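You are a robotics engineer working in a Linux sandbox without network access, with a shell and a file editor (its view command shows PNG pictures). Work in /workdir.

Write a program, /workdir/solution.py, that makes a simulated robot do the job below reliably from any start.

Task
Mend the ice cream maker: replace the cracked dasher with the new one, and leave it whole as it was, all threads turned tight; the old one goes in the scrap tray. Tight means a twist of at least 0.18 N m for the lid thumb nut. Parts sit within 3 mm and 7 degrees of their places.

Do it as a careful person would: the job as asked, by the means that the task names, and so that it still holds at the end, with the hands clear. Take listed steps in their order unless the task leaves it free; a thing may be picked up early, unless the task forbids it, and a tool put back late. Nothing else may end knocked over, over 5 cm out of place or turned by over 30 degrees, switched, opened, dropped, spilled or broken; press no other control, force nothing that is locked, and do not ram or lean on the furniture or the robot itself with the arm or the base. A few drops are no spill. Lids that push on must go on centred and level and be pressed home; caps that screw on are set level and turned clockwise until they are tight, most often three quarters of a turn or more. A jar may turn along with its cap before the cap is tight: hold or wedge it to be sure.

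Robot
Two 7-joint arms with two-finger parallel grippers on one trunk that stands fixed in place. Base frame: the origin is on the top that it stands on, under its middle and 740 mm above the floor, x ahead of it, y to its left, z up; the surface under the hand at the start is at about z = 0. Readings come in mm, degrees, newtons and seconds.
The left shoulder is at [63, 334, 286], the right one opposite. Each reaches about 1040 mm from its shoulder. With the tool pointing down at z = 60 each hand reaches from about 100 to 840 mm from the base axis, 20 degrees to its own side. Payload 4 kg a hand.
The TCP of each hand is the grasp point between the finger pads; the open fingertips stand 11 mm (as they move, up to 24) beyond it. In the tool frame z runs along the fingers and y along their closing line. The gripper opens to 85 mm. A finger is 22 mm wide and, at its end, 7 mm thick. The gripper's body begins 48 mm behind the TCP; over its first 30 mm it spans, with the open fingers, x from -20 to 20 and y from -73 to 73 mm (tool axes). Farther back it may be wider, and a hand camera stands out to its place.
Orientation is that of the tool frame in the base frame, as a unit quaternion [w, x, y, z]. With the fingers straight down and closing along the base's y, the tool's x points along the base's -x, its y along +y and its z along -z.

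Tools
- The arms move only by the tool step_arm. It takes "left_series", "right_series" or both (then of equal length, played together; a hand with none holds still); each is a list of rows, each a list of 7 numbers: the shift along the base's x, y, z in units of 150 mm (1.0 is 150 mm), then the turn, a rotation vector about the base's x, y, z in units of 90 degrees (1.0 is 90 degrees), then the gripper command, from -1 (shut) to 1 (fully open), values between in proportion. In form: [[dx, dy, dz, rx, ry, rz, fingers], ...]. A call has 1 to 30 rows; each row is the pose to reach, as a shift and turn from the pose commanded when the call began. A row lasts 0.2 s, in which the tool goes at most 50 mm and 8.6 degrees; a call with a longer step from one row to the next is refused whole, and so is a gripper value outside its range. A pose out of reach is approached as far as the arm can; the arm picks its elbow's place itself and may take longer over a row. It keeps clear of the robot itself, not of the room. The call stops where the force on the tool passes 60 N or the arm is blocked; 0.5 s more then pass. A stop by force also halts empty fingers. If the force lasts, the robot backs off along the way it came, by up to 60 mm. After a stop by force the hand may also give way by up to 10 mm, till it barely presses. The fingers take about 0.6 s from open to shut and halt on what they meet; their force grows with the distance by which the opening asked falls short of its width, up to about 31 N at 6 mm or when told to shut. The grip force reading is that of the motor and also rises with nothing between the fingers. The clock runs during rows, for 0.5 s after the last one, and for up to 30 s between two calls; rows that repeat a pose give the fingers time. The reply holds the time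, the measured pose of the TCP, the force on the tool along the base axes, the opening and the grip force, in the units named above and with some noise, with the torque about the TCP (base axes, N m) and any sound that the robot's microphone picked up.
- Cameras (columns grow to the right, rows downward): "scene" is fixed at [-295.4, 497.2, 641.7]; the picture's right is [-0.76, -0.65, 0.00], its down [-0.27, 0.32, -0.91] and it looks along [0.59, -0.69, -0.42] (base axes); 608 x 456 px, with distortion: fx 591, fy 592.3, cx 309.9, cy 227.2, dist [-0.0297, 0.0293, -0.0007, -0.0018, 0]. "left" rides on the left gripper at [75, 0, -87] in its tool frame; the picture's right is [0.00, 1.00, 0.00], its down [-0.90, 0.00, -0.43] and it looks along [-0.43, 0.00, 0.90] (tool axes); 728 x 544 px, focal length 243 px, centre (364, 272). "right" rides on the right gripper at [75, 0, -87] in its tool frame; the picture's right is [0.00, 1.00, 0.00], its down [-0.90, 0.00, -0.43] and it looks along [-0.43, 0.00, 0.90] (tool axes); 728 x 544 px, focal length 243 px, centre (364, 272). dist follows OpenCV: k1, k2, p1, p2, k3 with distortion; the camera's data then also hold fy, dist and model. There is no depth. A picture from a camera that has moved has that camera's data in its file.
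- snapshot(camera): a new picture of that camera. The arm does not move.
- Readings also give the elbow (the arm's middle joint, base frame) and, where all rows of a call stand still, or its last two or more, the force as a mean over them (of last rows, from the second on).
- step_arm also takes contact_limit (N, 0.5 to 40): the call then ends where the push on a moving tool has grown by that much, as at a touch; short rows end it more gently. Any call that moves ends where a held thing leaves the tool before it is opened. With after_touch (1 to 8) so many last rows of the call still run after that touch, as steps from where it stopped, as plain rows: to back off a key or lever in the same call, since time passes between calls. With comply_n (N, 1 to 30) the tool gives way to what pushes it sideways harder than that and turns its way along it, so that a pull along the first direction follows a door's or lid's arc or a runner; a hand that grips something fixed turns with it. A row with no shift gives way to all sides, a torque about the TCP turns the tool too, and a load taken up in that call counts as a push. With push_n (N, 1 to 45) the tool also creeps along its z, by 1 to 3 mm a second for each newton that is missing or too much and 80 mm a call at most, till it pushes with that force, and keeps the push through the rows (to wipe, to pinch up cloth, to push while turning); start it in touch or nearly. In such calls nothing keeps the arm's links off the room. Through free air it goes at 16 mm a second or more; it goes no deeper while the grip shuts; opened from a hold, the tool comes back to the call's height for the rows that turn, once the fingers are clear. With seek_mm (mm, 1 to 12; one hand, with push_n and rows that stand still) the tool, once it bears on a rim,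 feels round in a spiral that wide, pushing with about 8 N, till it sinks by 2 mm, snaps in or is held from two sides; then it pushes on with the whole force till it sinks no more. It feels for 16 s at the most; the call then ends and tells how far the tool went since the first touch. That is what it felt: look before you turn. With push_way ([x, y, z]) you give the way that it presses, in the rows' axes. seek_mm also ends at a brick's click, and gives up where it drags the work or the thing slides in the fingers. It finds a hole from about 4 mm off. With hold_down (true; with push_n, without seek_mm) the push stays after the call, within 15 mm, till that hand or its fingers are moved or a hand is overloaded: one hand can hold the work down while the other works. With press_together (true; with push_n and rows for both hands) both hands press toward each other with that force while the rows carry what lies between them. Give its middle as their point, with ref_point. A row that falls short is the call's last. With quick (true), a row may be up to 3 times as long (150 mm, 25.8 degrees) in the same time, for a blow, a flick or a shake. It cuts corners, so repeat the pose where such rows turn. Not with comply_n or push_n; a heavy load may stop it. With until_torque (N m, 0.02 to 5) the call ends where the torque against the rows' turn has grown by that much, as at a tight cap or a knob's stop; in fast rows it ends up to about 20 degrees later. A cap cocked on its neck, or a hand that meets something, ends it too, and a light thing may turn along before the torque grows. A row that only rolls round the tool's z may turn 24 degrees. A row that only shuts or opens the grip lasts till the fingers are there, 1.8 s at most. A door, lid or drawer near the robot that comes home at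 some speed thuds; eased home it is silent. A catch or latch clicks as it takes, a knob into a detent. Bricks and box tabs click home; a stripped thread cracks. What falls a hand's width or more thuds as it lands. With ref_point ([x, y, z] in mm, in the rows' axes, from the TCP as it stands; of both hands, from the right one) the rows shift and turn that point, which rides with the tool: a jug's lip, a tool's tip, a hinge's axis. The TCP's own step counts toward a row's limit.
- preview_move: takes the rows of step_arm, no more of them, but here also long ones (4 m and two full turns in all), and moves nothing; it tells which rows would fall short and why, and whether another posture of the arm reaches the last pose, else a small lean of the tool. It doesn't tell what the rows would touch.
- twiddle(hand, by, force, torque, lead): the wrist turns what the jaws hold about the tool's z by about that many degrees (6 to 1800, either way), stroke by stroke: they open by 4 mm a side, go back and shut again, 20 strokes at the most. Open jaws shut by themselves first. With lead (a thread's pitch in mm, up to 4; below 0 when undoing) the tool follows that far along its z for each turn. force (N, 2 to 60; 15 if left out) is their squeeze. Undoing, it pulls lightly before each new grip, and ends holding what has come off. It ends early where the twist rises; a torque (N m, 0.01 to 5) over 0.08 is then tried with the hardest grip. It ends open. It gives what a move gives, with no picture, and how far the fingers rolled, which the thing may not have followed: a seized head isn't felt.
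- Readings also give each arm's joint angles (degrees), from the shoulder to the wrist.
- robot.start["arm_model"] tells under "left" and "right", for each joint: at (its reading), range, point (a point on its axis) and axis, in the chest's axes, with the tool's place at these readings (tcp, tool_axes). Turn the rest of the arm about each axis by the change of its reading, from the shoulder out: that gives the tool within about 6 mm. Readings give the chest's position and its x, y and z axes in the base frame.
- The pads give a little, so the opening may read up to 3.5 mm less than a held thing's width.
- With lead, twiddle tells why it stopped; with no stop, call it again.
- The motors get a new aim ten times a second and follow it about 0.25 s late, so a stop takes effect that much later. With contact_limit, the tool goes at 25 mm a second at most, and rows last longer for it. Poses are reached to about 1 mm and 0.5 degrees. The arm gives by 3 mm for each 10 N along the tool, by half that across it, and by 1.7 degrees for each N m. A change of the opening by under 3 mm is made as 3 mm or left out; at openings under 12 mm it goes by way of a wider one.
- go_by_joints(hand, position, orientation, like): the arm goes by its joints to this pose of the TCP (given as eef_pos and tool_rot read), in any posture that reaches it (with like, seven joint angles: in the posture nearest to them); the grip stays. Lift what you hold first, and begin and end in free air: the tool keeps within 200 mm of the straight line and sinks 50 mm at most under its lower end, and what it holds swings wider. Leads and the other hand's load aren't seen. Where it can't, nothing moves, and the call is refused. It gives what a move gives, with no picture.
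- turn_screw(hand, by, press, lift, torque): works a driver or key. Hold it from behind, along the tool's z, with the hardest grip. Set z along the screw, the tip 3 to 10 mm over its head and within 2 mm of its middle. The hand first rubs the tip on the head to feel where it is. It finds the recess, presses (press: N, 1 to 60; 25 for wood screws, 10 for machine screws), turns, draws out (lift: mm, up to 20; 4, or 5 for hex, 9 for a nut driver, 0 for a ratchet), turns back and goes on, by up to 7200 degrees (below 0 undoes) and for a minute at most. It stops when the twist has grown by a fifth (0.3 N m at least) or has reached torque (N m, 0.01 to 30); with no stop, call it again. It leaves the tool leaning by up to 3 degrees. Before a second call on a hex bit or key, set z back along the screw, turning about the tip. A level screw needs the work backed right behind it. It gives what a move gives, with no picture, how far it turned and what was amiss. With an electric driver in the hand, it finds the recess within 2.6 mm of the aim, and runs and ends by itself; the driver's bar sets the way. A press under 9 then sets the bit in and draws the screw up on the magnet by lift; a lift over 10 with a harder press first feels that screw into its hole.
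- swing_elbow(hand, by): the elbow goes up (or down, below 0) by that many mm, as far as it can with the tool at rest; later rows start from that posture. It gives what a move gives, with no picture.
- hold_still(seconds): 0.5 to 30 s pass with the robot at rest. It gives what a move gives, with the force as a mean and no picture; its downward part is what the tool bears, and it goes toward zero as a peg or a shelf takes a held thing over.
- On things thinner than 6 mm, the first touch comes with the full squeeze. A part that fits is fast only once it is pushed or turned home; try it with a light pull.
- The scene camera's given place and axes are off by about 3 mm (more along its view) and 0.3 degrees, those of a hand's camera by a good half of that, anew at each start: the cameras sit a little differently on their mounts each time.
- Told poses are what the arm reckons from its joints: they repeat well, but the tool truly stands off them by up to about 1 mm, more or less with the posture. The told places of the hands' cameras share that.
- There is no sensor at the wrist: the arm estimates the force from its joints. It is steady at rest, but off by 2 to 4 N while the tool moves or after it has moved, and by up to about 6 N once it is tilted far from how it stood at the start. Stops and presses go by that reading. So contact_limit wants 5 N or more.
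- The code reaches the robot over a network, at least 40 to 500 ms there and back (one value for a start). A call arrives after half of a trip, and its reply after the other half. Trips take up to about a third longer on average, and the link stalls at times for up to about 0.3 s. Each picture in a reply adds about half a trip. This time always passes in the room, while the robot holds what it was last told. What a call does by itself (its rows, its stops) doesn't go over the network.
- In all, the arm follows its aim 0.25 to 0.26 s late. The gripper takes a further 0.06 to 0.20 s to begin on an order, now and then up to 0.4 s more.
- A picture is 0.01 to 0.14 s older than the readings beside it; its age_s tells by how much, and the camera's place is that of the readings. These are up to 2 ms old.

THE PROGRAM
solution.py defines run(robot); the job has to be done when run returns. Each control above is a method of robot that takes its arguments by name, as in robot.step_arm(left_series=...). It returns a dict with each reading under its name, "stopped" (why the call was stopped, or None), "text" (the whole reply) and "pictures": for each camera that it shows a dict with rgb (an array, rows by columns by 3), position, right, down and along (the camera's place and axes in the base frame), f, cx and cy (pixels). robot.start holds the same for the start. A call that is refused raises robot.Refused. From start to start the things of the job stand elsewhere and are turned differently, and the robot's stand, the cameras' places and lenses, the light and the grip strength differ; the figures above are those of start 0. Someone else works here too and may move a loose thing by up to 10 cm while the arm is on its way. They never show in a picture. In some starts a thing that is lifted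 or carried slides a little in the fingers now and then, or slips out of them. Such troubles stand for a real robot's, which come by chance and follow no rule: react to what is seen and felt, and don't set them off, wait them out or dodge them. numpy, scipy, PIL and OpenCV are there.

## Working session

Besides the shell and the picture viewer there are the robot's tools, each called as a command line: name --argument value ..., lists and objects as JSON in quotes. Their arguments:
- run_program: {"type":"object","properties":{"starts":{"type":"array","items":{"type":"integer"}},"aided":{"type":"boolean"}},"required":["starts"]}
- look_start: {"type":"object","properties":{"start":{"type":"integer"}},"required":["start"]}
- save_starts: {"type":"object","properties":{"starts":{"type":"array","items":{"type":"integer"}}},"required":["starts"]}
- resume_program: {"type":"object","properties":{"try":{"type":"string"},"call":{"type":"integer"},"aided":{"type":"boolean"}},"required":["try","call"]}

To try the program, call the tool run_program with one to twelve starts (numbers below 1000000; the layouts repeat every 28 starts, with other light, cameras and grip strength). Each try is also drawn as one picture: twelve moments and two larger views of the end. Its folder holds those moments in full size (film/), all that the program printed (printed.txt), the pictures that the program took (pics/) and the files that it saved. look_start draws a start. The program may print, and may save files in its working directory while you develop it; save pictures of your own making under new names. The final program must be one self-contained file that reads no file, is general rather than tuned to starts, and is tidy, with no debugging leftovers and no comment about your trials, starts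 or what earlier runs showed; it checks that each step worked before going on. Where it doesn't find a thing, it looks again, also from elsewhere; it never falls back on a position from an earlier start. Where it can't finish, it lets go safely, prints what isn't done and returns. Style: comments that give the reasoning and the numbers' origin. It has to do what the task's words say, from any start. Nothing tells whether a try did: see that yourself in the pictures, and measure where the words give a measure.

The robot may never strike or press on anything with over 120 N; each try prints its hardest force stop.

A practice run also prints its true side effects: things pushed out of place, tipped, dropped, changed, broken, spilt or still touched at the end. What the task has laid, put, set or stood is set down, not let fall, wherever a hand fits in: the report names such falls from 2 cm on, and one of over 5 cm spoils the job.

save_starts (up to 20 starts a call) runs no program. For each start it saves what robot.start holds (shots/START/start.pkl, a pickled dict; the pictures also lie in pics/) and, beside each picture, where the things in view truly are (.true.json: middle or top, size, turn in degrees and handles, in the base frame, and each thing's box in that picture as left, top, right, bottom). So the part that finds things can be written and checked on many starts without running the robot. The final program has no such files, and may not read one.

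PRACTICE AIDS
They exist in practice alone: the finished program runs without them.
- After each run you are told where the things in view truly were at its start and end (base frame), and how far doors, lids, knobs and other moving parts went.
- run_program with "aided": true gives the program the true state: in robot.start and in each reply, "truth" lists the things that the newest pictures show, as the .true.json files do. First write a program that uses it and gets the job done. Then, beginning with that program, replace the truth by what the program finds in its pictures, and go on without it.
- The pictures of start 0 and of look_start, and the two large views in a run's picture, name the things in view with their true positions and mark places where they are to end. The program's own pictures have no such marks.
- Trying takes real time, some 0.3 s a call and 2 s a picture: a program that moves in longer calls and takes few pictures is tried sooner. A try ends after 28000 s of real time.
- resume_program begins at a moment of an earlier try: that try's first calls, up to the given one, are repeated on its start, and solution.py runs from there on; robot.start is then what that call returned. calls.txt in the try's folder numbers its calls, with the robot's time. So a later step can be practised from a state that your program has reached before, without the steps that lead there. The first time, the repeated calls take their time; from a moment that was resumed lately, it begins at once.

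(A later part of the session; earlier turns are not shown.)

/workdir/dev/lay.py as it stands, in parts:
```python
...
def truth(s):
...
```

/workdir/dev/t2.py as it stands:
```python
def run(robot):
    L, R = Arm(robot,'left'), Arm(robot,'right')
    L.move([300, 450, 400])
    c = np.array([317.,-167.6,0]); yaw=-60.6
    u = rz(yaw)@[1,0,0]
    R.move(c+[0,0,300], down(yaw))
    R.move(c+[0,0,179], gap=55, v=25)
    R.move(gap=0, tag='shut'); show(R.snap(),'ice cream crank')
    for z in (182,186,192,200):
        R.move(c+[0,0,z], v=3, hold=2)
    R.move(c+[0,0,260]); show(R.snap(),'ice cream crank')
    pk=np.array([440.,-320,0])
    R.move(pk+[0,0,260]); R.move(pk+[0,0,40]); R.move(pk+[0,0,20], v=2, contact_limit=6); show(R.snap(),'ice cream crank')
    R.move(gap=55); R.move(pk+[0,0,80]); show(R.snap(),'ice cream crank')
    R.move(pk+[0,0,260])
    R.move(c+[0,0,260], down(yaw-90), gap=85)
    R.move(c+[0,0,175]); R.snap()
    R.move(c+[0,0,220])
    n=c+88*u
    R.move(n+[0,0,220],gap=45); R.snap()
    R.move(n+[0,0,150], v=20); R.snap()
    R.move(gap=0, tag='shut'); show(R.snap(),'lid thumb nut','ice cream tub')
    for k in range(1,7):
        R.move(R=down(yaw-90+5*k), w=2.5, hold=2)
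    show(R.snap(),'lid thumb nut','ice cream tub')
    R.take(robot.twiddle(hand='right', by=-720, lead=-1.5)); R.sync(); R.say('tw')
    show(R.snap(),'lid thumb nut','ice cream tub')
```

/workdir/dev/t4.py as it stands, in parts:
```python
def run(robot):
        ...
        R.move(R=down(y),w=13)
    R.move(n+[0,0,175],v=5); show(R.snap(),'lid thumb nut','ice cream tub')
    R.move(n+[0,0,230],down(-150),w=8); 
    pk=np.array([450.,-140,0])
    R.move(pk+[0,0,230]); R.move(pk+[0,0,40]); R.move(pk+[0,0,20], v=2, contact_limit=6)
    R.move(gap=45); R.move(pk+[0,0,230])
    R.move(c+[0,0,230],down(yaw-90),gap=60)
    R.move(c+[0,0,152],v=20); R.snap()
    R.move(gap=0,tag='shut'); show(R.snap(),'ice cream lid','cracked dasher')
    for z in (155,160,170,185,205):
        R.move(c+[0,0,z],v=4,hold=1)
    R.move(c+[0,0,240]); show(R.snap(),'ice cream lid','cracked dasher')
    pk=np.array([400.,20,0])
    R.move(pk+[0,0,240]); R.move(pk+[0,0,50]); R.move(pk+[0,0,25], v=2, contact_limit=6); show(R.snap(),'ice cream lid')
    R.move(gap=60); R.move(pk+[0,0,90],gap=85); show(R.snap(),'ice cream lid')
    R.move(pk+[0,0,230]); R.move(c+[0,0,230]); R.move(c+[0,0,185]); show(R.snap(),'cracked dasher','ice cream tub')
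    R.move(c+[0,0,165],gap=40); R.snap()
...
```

View /workdir/dev/m1.png

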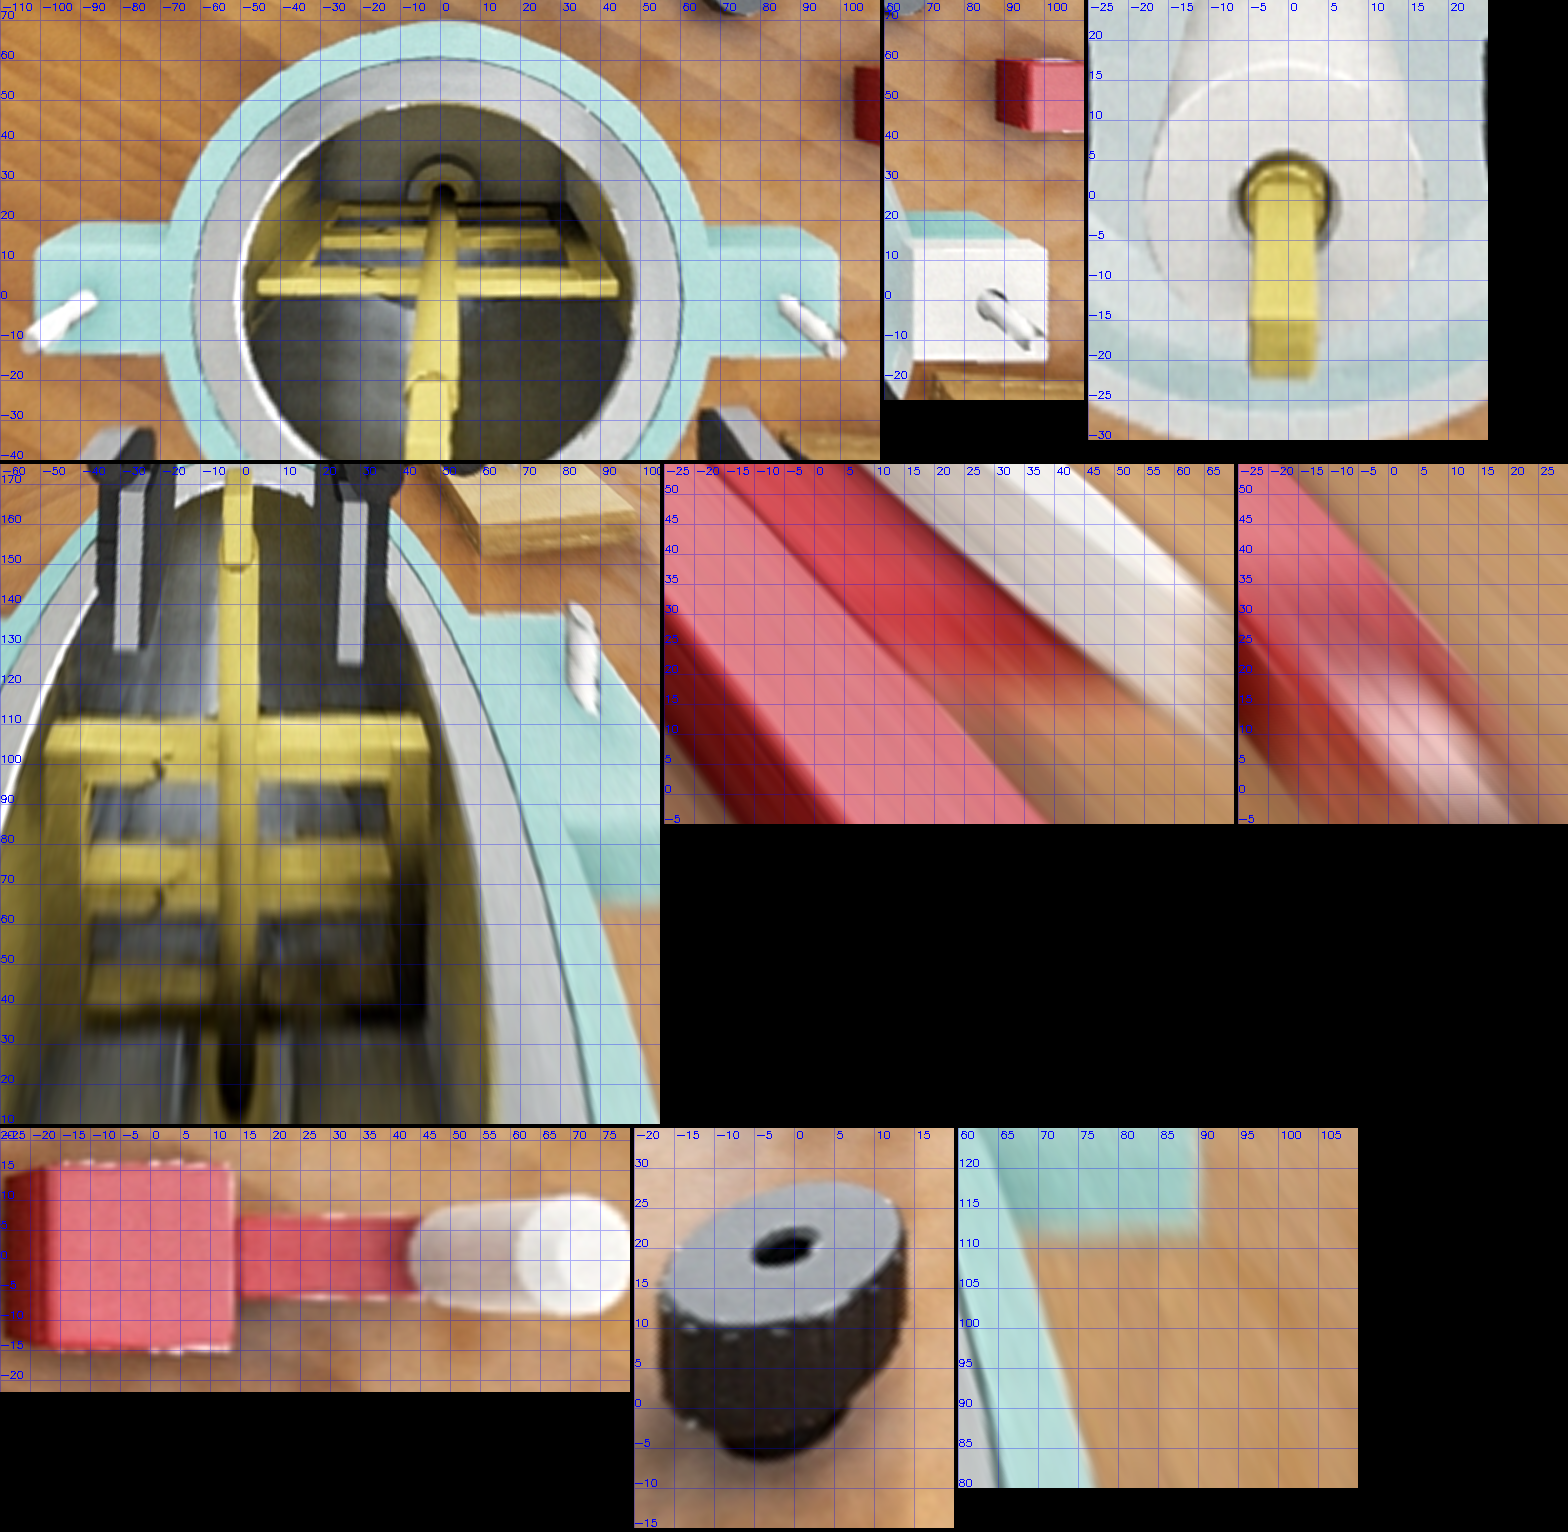

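```bash
cd /workdir; ls; ls dev runs; cat dev/lib0.py dev/lay.py dev/kin.py
```

```text
dev
pics
runs
shots
solution.py
start0
dev:
cal.py
cal2.py
cal3.py
crop.py
geo.py
kin.py
lay.py
lib0.py
m1.png
m2.png
mont.py
t1.py
t2.py
t3.py
t4.py
t5.py

runs:
003_start0
004_start19
005_start19
006_start19
007_start19
008_start19
009_start19
010_start19
import numpy as np, cv2, pickle
np.set_printoptions(suppress=True,precision=2)
from scipy.spatial.transform import Rotation as Rot

DOWN = np.diag([-1.0, 1.0, -1.0])
def rz(a): return Rot.from_euler('z', a, degrees=True).as_matrix()
def down(yaw): return rz(yaw) @ DOWN
def quat2R(q): return Rot.from_quat([q[1], q[2], q[3], q[0]]).as_matrix()
def R2quat(R):
    q = Rot.from_matrix(R).as_quat(); return [float(q[3]), float(q[0]), float(q[1]), float(q[2])]
CAM_P = np.array([75., 0, -87])
CAM_R = np.array([[0, 1, 0], [-0.9026, 0, -0.4305], [-0.4305, 0, 0.9026]]).T

class Arm:
    def __init__(s, robot, name):
        s.robot, s.name = robot, name
        s.take(robot.start); s.sync()
        s.g = 1.0 if s.r[name+'_grasp_force'] < 5 and s.gap>84 else (s.gap/42.5-1 if s.r[name+'_grasp_force'] < 5 else -1.0)
    def take(s, r):
        s.r = r; n = s.name
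        s.p = np.array(r[n+'_eef_pos']); s.R = quat2R(r[n+'_tool_rot'])
        s.f = np.array(r[n+'_wrist_force']); s.t = np.array(r[n+'_torque']); s.gap = r[n+'_finger_gap']
        s.q = np.array(r[n+'_joint angles'])
        return r
    def sync(s): s.cp, s.cR = s.p.copy(), s.R.copy()
    def say(s, tag):
        extra = [l for l in s.r['text'].split('\n') if not l.startswith(('left_', 'right_', 'chest', 'clock', 'left joints','right joints'))]
        e = Rot.from_matrix(s.R @ DOWN).as_euler('xyz', degrees=True)
        print(tag, s.name, 't=%.1f' % s.r['clock'], 'p', s.p, 'cp', s.cp.round(1), 'e', e.round(1), 'f', s.f, 'tq', s.t, 'gap', s.gap, 'gf', s.r[s.name+'_grasp_force'], 'q', s.q.round(0).astype(int), 'STOP' if s.r['stopped'] else '', [x[:150] for x in extra])
    def move(s, p=None, R=None, gap=None, v=40, w=8, hold=0, tag='move', **kw):
        p = s.cp if p is None else np.array(p, float); R = s.cR if R is None else R
        if gap is not None: s.g = float(np.clip(gap/42.5-1, -1, 1))
        d = p - s.cp; rv = Rot.from_matrix(R @ s.cR.T).as_rotvec(degrees=True)
        n = max(1, int(np.ceil(max(np.linalg.norm(d)/v, np.linalg.norm(rv)/w))))
        fr = [(i+1)/n for i in range(n)] + [1.0]*hold
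        base = 0
        while fr:
            part, fr = fr[:30], fr[30:]
            rows = [[*(d*(f-base)/150), *(rv*(f-base)/90), s.g] for f in part]
            rows = [[float(x) for x in r] for r in rows]
            s.take(s.robot.step_arm(**{s.name+'_series': rows}, **kw))
            base = part[-1]
            if s.r['stopped']: break
        if s.r['stopped'] or 'push_n' in kw or 'comply_n' in kw: s.sync()
        else: s.cp, s.cR = p.copy(), R.copy()
        s.say(tag)
        if 'out of reach' in s.r['text'] or (s.r['stopped'] and not kw): raise SystemExit
        return s.r
    def snap(s, cam=None):
        r = s.robot.snapshot(camera=cam or s.name)
        return r
    def camto(s, c, target, yaw, **kw):
        """camera at c looking at target; yaw = base direction of picture 'down' roughly"""
        a = np.array(target, float) - c; a /= np.linalg.norm(a)
        right = rz(yaw) @ [0, 1, 0]; right -= a*(a@right); right /= np.linalg.norm(right)
        dn = np.cross(a, right)
        R = np.stack([right, dn, a], 1) @ CAM_R.T
        U,_,Vt=np.linalg.svd(R); R=U@Vt
        return s.move(np.array(c) - R @ CAM_P, R, **kw)
def thing(r, name):
    t = r['truth']
    t = t['things'] if isinstance(t, dict) else t
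    return [x for x in t if x['name'] == name]

def show(r, *names):
    for n in names:
        for t in thing(r, n): print('    T', n, t['centre'], t['yaw'], t['tilt'], t['foot_top_z'])
import json,pickle,glob
def truth(s):
    T={}
    for c in ('scene','left','right'):
        for t in json.load(open(f'/workdir/shots/{s}/pics/000_{c}.true.json'))['things']:
            k=t['name']
            L=T.setdefault(k,[])
            key=t.get('centre',t.get('top'))
            if not any(o.get('centre',o.get('top'))==key for o in L): L.append(t)
    return T
if __name__=='__main__':
  for s in range(28):
    T=truth(s); d=pickle.load(open(f'/workdir/shots/{s}/start.pkl','rb'))
    print('---',s,d['left_eef_pos'],d['right_eef_pos'],d['chest position'],d['pictures']['scene']['position'],d['pictures']['scene']['rgb'].shape,d['pictures']['scene']['f'],d['pictures']['left']['rgb'].shape,d['pictures']['left']['f'])
    for k in sorted(T):
        for t in T[k]:
            if k!='scrap': print('   ',k,t['centre'],t['size'],t['yaw'],t['foot_top_z'])
import numpy as np, pickle, re, glob
from scipy.spatial.transform import Rotation as Rot
np.set_printoptions(suppress=True,precision=1,linewidth=200)
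class Kin:
    def __init__(s, start, hand):
        m=start['arm_model'][hand]; o=np.array(start['chest position'])
        s.q0=np.array(m['at']); s.P=np.array(m['point'])+o; s.A=np.array(m['axis']); s.A/=np.linalg.norm(s.A,axis=1)[:,None]
        s.tcp=np.array(m['tcp'])+o; s.R0=np.array(m['tool_axes']).T; s.rng=np.array(m['range'])
    def fk(s,q):
        R=np.eye(3); t=np.zeros(3); P=[];A=[]
        Rs=Rot.from_rotvec(s.A*np.radians(np.array(q)-s.q0)[:,None]).as_matrix()
        for i in range(7):
            P.append(R@s.P[i]+t); A.append(R@s.A[i])
            t=t+R@(s.P[i]-Rs[i]@s.P[i]); R=R@Rs[i]
        p=R@s.tcp+t; P=np.array(P);A=np.array(A)
        J=np.vstack([np.cross(A,p-P).T,A.T])
        return p,R@s.R0,J,P
if __name__=='__main__':
    st=pickle.load(open('shots/19/start.pkl','rb')); K=Kin(st,'right')
    print(K.fk(np.zeros(7)))
    print(Kin(st,'left').fk(np.zeros(7)))
    rows=[]
    for f in ['runs/004_start19','runs/005_start19','runs/006_start19']:
        for l in open(f+'/printed.txt'):
            if ' right t=' in l:
                g=lambda k: np.array(re.search(' '+k+r' \[([^\]]*)\]',l).group(1).split(),float)
                rows.append((g('p'),g('e'),g('q'),float(re.search(r't=([\d.]+)',l).group(1))))
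    for a,b in list(zip(rows,rows[1:]))[:58]:
        q=a[2].copy(); d=b[0]-a[0]; dy=(b[1][2]-a[1][2]+179)%360-179
        if np.linalg.norm(d)<10 and abs(dy)<10: continue
        for k in range(100):
            p,R,J,P=K.fk(q); J=J.copy(); J[:3]/=1000
            q+=np.degrees(np.linalg.pinv(J)@np.r_[d/1000,0,0,np.radians(dy)]/100)
        print(d.round(),round(dy),'from',a[2],'got',b[2],'err',(b[2]-q).round(),'elbow',K.fk(b[2])[3][3].round())
```

```bash
cd /workdir; cat dev/cal.py dev/geo.py dev/mont.py dev/crop.py; cat dev/t5.py
```

```text
import numpy as np, cv2, json, glob, pickle
from scipy.spatial.transform import Rotation as Rot
from scipy.ndimage import map_coordinates, gaussian_filter1d
from scipy.optimize import least_squares
np.set_printoptions(suppress=True,precision=2,linewidth=200)
ps=[];Rs=[]
for s in range(28):
    d=pickle.load(open(f'shots/{s}/start.pkl','rb'))
    for h in('left','right'):
        q=d[h+'_tool_rot']; R=Rot.from_quat([*q[1:],q[0]]).as_matrix(); c=d['pictures'][h]
        ps.append(R.T@(c['position']-d[h+'_eef_pos'])); Rs.append(R.T@np.stack([c['right'],c['down'],c['along']],1))
CP=np.mean(ps,0); CR=Rot.from_matrix(np.mean(Rs,0)).as_matrix()
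def proj(P,m):
    R=Rot.from_rotvec(m[3:],degrees=True).as_matrix()@CR; c=(P-CP-m[:3])@R
    return c[:,:2]/c[:,2:]*242.7+[363.5,271.5]
segs=[]
for s in(1,-1):
    segs+=[([8,s*42.5,11],[-8,s*42.5,11]),([-11,s*42.5,8],[-11,s*42.5,-23]),([-17,s*7,-48],[-17,s*16,-48]),([-17,s*6,-48],[-17,s*1,-49.5]),([17.5,s*33,-37],[17.5,s*19,-54])]
def edges(g,m,segs,r):
    out=[]
    for k,(a,b) in enumerate(segs):
        P=np.linspace(a,b,10); u=proj(P,m); t=u[-1]-u[0]; n=np.array([t[1],-t[0]])/np.hypot(*t)
        if n@(np.array([364,300])-u.mean(0))<0: n=-n
        s=np.arange(-r,r+.01,.25); X=u[:,None]+s[None,:,None]*n
        pr=map_coordinates(g,[X[...,1],X[...,0]],order=1); d=gaussian_filter1d(pr,3,order=1,axis=1)
        j=d[:,1:-1].argmax(1)+1; i=np.arange(10); den=d[i,j-1]-2*d[i,j]+d[i,j+1]
        o=s[j]+.125*(d[i,j-1]-d[i,j+1])/np.minimum(den,-1e-6)
        out.append((P,u+o[:,None]*n,np.tile(n,(10,1))))
    return [np.concatenate(x) for x in zip(*out)]
def calib(rgb,segs,rot=0.1):
    g=rgb[...,0].astype(np.float32); m=np.zeros(6)
    for r in(16,8,5):
        P,U,N=edges(g,m,segs,r)
        f=lambda m:np.r_[((proj(P,m)-U)*N).sum(1)/.5,m[3:]/rot,m[:3]/5]
        m=least_squares(f,m,loss='soft_l1').x
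    return m,np.median(((U-proj(P,m))*N).sum(1).reshape(-1,10),1),np.median(((U-proj(P,m*0))*N).sum(1).reshape(-1,10),1)
if __name__=='__main__':
    print(CP,np.std(ps,0),CR.round(4).tolist())
    ims=[cv2.imread(f)[...,::-1] for f in sorted(glob.glob('shots/*/pics/000_left.png')+glob.glob('shots/*/pics/000_right.png'))]
    mean=np.median(ims,0).astype(np.uint8); big=cv2.resize(mean,None,fx=3,fy=3)
    for a,b in segs:
        u=((proj(np.array([a,b],float),np.zeros(6))+.5)*3).astype(int); cv2.line(big,tuple(u[0]),tuple(u[1]),(255,0,0),1)
    cv2.imwrite('dev/m1.png',big[850:,300:1900,::-1])
import sys; sys.path.insert(0,'dev')
from cal import *
from mont import mont
half=[([8,42.5,11],[-8,42.5,11]),([-11,42.5,8],[-11,42.5,-23]),([9.09,8.6,-48],[9.09,13.5,-48]),([19.5,27.71,-51.24],[19.5,21.29,-58.83])]
segs=[(np.array(p)*[1,s,1],np.array(q)*[1,s,1]) for s in(1,-1) for p,q in half]
def rz(a): return Rot.from_euler('z', a, degrees=True).as_matrix()
class V:
    def __init__(s,f,m,c,yaw):
        s.im=cv2.imread(f)[...,::-1]; j=json.load(open(f[:-3]+'json'))
        T=Rot.from_matrix(np.stack([j['right'],j['down'],j['along']],1)).as_matrix()@CR.T
        p=np.array(j['position'])+T@(m[:3]+[.67,0,0]); R=T@Rot.from_rotvec(m[3:],degrees=True).as_matrix()@CR
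        s.p=rz(-yaw)@(p-c); s.R=rz(-yaw)@R
    def proj(s,P):
        c=(P-s.p)@s.R; return c[...,:2]/c[...,2:]*242.7+[363.5,271.5]
    def rect(s,plane,val,ur,vr,k=6,step=10):
        U,W=np.meshgrid(np.arange(ur[0],ur[1],1/k),np.arange(vr[1],vr[0],-1/k))
        P={'z':np.dstack([U,W,0*U+val]),'y':np.dstack([U,0*U+val,W]),'x':np.dstack([0*U+val,U,W])}[plane]
        o=cv2.remap(np.ascontiguousarray(s.im),s.proj(P).astype(np.float32),None,cv2.INTER_CUBIC)
        g=o.copy()
        for u in range(-(-ur[0]//step)*step,ur[1],step):
            x=int((u-ur[0])*k); cv2.line(g,(x,0),(x,9999),(0,0,255),1); cv2.putText(o,str(u),(x+2,10),0,.35,(0,0,255));cv2.putText(g,str(u),(x+2,10),0,.35,(0,0,255))
        for v in range(-(-vr[0]//step)*step,vr[1],step):
            y=int((vr[1]-v)*k); cv2.line(g,(0,y),(9999,y),(0,0,255),1); cv2.putText(o,str(v),(0,y-2),0,.35,(0,0,255));cv2.putText(g,str(v),(0,y-2),0,.35,(0,0,255))
        return cv2.addWeighted(o,.7,g,.3,0)
def paste(ims,out,W=1700):
    from PIL import Image
    x=y=h=0; pos=[]
    for im in ims:
        if x+im.shape[1]>W and x>0: x=0;y+=h;h=0
        pos.append((x,y)); x+=im.shape[1]+4; h=max(h,im.shape[0]+4)
    M=Image.new('RGB',(max(p[0]+im.shape[1] for p,im in zip(pos,ims)),y+h))
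    for p,im in zip(pos,ims): M.paste(Image.fromarray(im),p)
    M.save(out)
if __name__=='__main__':
    P='runs/007_start19/pics/%03d_right.png'; P4='runs/004_start19/pics/%03d_right.png'
    m=calib(cv2.imread(P%160)[...,::-1],segs)[0]; print(m)
    c=np.array([316.8,-167.4,0]); y=-60.6
    a=V(P%164,m,c,y); b=V(P%142,m,c,y); d=V(P%166,m,c,y)
    k=V(P%142,m,np.array([440.7,-320.3,0]),-60.8)
    k2=V(P4%22,m,np.array([440.7,-320.3,0]),-60.8)
    n=V(P%157,m,np.array([450.6,-140.6,0]),17)
    paste([a.rect('z',115,(-110,110),(-40,75),4),b.rect('z',121,(60,110),(-25,75),4),b.rect('z',153,(-25,25),(-30,25),8,5),d.rect('y',0,(-60,105),(10,175),4),
      k.rect('y',7,(-25,70),(-5,55),6,5),k.rect('y',16,(-25,30),(-5,55),6,5),k2.rect('z',24,(-25,80),(-22,22),6,5),n.rect('y',0,(-20,20),(-15,35),8,5),d.rect('y',18,(60,110),(80,125),8,5)],'dev/m1.png')
import sys
from PIL import Image, ImageDraw
def mont(files,out,cols=4,w=480,labels=None):
    ims=[Image.open(f).convert('RGB') if isinstance(f,str) else Image.fromarray(f) for f in files]
    h=int(w*ims[0].height/ims[0].width)
    rows=(len(ims)+cols-1)//cols
    M=Image.new('RGB',(cols*w,rows*h))
    for i,im in enumerate(ims):
        im=im.resize((w,h),Image.LANCZOS)
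        if labels: 
            d=ImageDraw.Draw(im); d.rectangle([0,0,7*len(str(labels[i]))+4,12],fill='black'); d.text((2,0),str(labels[i]),fill='yellow')
        M.paste(im,((i%cols)*w,(i//cols)*h))
    M.save(out)
if __name__=='__main__':
    mont(sys.argv[4:],sys.argv[1],int(sys.argv[2]),int(sys.argv[3]),[f[-28:] for f in sys.argv[4:]])
import sys
from PIL import Image
# usage: crop.py out scale file:x0,y0,x1,y1[:r] ...
out=sys.argv[1]; k=float(sys.argv[2]); ims=[]
for a in sys.argv[3:]:
    p=a.split(':'); im=Image.open(p[0]).convert('RGB')
    if len(p)>2: im=im.rotate(180)
    if len(p)>1: im=im.crop(tuple(map(int,p[1].split(','))))
    ims.append(im.resize((int(im.width*k),int(im.height*k)),Image.BICUBIC))
W=1600; x=y=h=0; pos=[]
for im in ims:
    if x+im.width>W and x>0: x=0;y+=h;h=0
    pos.append((x,y)); x+=im.width; h=max(h,im.height)
M=Image.new('RGB',(max(p[0]+im.width for p,im in zip(pos,ims)),y+h))
for p,im in zip(pos,ims): M.paste(im,p)
M.save(out)
def run(robot):
    L, R = Arm(robot,'left'), Arm(robot,'right')
    R.take(robot.twiddle(hand='right', by=150, lead=1.0, torque=0.3, force=30)); R.sync(); R.say('turn tw')
    show(R.snap(),'lid thumb nut','ice cream tub')
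    R.move(gap=0)
    y=Rot.from_matrix(R.R @ DOWN).as_euler('xyz', degrees=True)[2]
    R.take(robot.hold_still(seconds=1)); R.say('turn hold')
    for j in range(8):
        y-=3
        R.move(R=down(y),w=10,hold=2,tag='turn %d'%j)
        R.take(robot.hold_still(seconds=1)); R.say('turn hold')
    show(R.snap(),'lid thumb nut','ice cream tub')
```

View /workdir/start0/pics/000_scene.png

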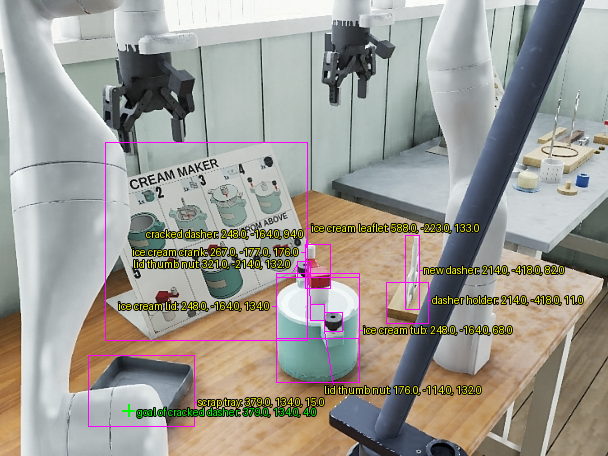

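```bash
cd /workdir; cat > dev/plotlay.py <<'E'
import sys; sys.path.insert(0,'dev')
from lay import *
import numpy as np, cv2
k=0.24; W,H=270,250
M=np.full((4*H,7*W,3),255,np.uint8)
col={'ice cream tub':(0,160,0),'scrap tray':(80,80,80),'dasher holder':(0,120,255),'ice cream leaflet':(255,0,0),'lid thumb nut':(0,0,0),'ice cream crank':(0,0,255)}
for s in range(28):
    T=truth(s); d=pickle.load(open(f'shots/{s}/start.pkl','rb'))
    ox,oy=(s%7)*W+W//2-20,(s//7)*H+H-10
    f=lambda p:(int(ox-p[1]*k),int(oy-p[0]*k))
    for n,c in col.items():
        for t in T.get(n,[]):
            a=np.radians(t['yaw']); R=np.array([[np.cos(a),-np.sin(a)],[np.sin(a),np.cos(a)]])
            P=[f(np.array(t['centre'][:2])+R@(np.array(t['size'][:2])/2*q)) for q in([1,1],[1,-1],[-1,-1],[-1,1])]
            cv2.polylines(M,[np.array(P)],True,c,1)
    for y in(330,-330): cv2.circle(M,f((60,y)),int(46*k),(0,0,0),-1)
    for h in('left','right'): cv2.drawMarker(M,f(d[h+'_eef_pos']),(200,0,200),0,8)
    cv2.putText(M,str(s),(ox-W//2+25,oy-H+25),0,.5,(0,0,0)); cv2.rectangle(M,((s%7)*W,(s//7)*H),((s%7+1)*W,(s//7+1)*H),(200,200,200))
    g=lambda n:[(t['centre'][:2],t['yaw']) for t in T.get(n,[])]
    print(s,*[' '.join('%d,%d,%d'%(*c,y) for c,y in g(n)).ljust(15) for n in('ice cream tub','dasher holder','scrap tray','ice cream leaflet')],[n for n in T if n not in col and n not in('scrap','new dasher','cracked dasher','ice cream lid')])
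cv2.imwrite('dev/m1.png',M)
E
python3 dev/plotlay.py; cat shots/3/pics/000_right.true.json | head -c 1500; python3 dev/mont.py dev/m2.png 3 600 shots/{0,7,20}/pics/000_{scene,left,right}.png
```

```text
0 248,-164,-35    214,-418,-71    379,134,-61     588,-223,-96    []
1 292,-105,-21    306,-304,-76    550,187,-52     572,-176,-99    []
2 221,-120,-142   245,-358,-86    337,133,-113    579,-226,-80    []
3 330,-184,-105   193,-469,-104   319,99,-99      623,-120,-92    []
4 232,-245,-90    362,-325,-87                    599,-292,-92    []
5 294,-157,-109   337,-387,-129   277,136,-56     588,-165,-103   []
6 263,-194,-127   242,-398,-115                   538,-245,-101   []
7 409,186,-174    278,35,-177     531,-22,-162    550,-277,171    []
8 405,-223,-92    302,-470,-62    344,12,-92      629,-208,-86    []
9 308,-78,-113                    403,193,-107    576,-170,-102   []
10 439,-168,-98                    245,71,-66      629,43,-43      []
11 369,-401,-73    106,-487,-106   337,-142,98     631,-186,-92    []
12 283,-307,-159   144,-518,-88    278,-69,-97     588,-205,-82    []
13 223,-149,-76    236,-366,-55    325,120,-118    628,-168,-94    []
14 365,-149,-164   336,-422,-110   410,152,-127    617,-198,-91    []
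15 246,-167,-152   390,-413,-62    521,189,-78     633,-216,-77    []
16 240,-137,-80    241,-328,-107   465,196,-107    531,-175,-72    []
17 312,-168,-112   399,-411,-88    495,130,-87     590,-267,-80    []
18 286,-247,-136   370,-525,-67                    607,-275,-109   []
19 317,-168,-61    285,-412,-65    313,196,-112    646,-158,-84    []
20 522,12,146      268,167,154                     469,-239,178    []
21 529,43,138      256,144,-178                    489,-263,-175   []
22 193,-121,-126   205,-397,-125   338,141,-100    476,-254,-92    []
23 212,-60,-140                    445,254,-82     511,-179,-96    []
24 230,-176,-136   321,-424,-116   304,129,-126    550,-192,-91    []
25 228,-197,-15    211,-415,-76                    482,-200,-86    []
26 288,-82,-149                    321,256,-90     538,6,-91       []
27 317,-217,-37    243,-457,-113   458,149,-73     590,-226,-98    []
{"time_s": 0.0, "things": [{"name": "ice cream tub", "centre": [330.0, -184.0, 68.0], "size": [204.0, 140.0, 135.0], "yaw": -105.0, "tilt": 0, "foot_top_z": [0.0, 135.0], "box": [375, 149, 520, 256]}, {"name": "new dasher", "centre": [193.0, -469.0, 82.0], "size": [96.0, 10.0, 152.0], "yaw": -104.0, "tilt": 0, "foot_top_z": [6.0, 158.0], "box": [176, 61, 280, 109]}, {"name": "ice cream lid", "centre": [330.0, -184.0, 134.0], "size": [204.0, 140.0, 38.0], "yaw": -105.0, "tilt": 0, "foot_top_z": [115.0, 153.0], "box": [375, 149, 526, 258]}, {"name": "ice cream crank", "centre": [324.0, -206.0, 176.0], "size": [77.0, 32.0, 46.0], "yaw": -105.0, "tilt": 1, "foot_top_z": [153.0, 199.0], "box": [414, 196, 487, 234]}, {"name": "lid thumb nut", "centre": [353.0, -99.0, 132.0], "size": [28.0, 28.0, 21.0], "yaw": -105.0, "tilt": 0, "foot_top_z": [121.0, 142.0], "box": [505, 216, 533, 240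]}, {"name": "lid thumb nut", "centre": [307.0, -269.0, 132.0], "size": [28.0, 28.0, 21.0], "yaw": -105.0, "tilt": 0, "foot_top_z": [121.0, 142.0], "box": [377, 179, 402, 205]}, {"name": "cracked dasher", "centre": [330.0, -184.0, 94.0], "size": [96.0, 10.0, 152.0], "yaw": -105.0, "tilt": 0, "foot_top_z": [18.0, 170.0], "box": [416, 192, 443, 202]}, {"name": "scrap", "top": [319.0, 99.0, 4.0], "size": [194.0, 134.0], "yaw": -99.0}, {"name": "ice cream leaflet", "centre": [623.0, -120.0, 133.0], "size": [420.0, 193.0, 265.0], "yaw": -92.0, "tilt": 0, "foot_top_z": [0.0, 265.0], "box": [343, 290, 598, 483
```

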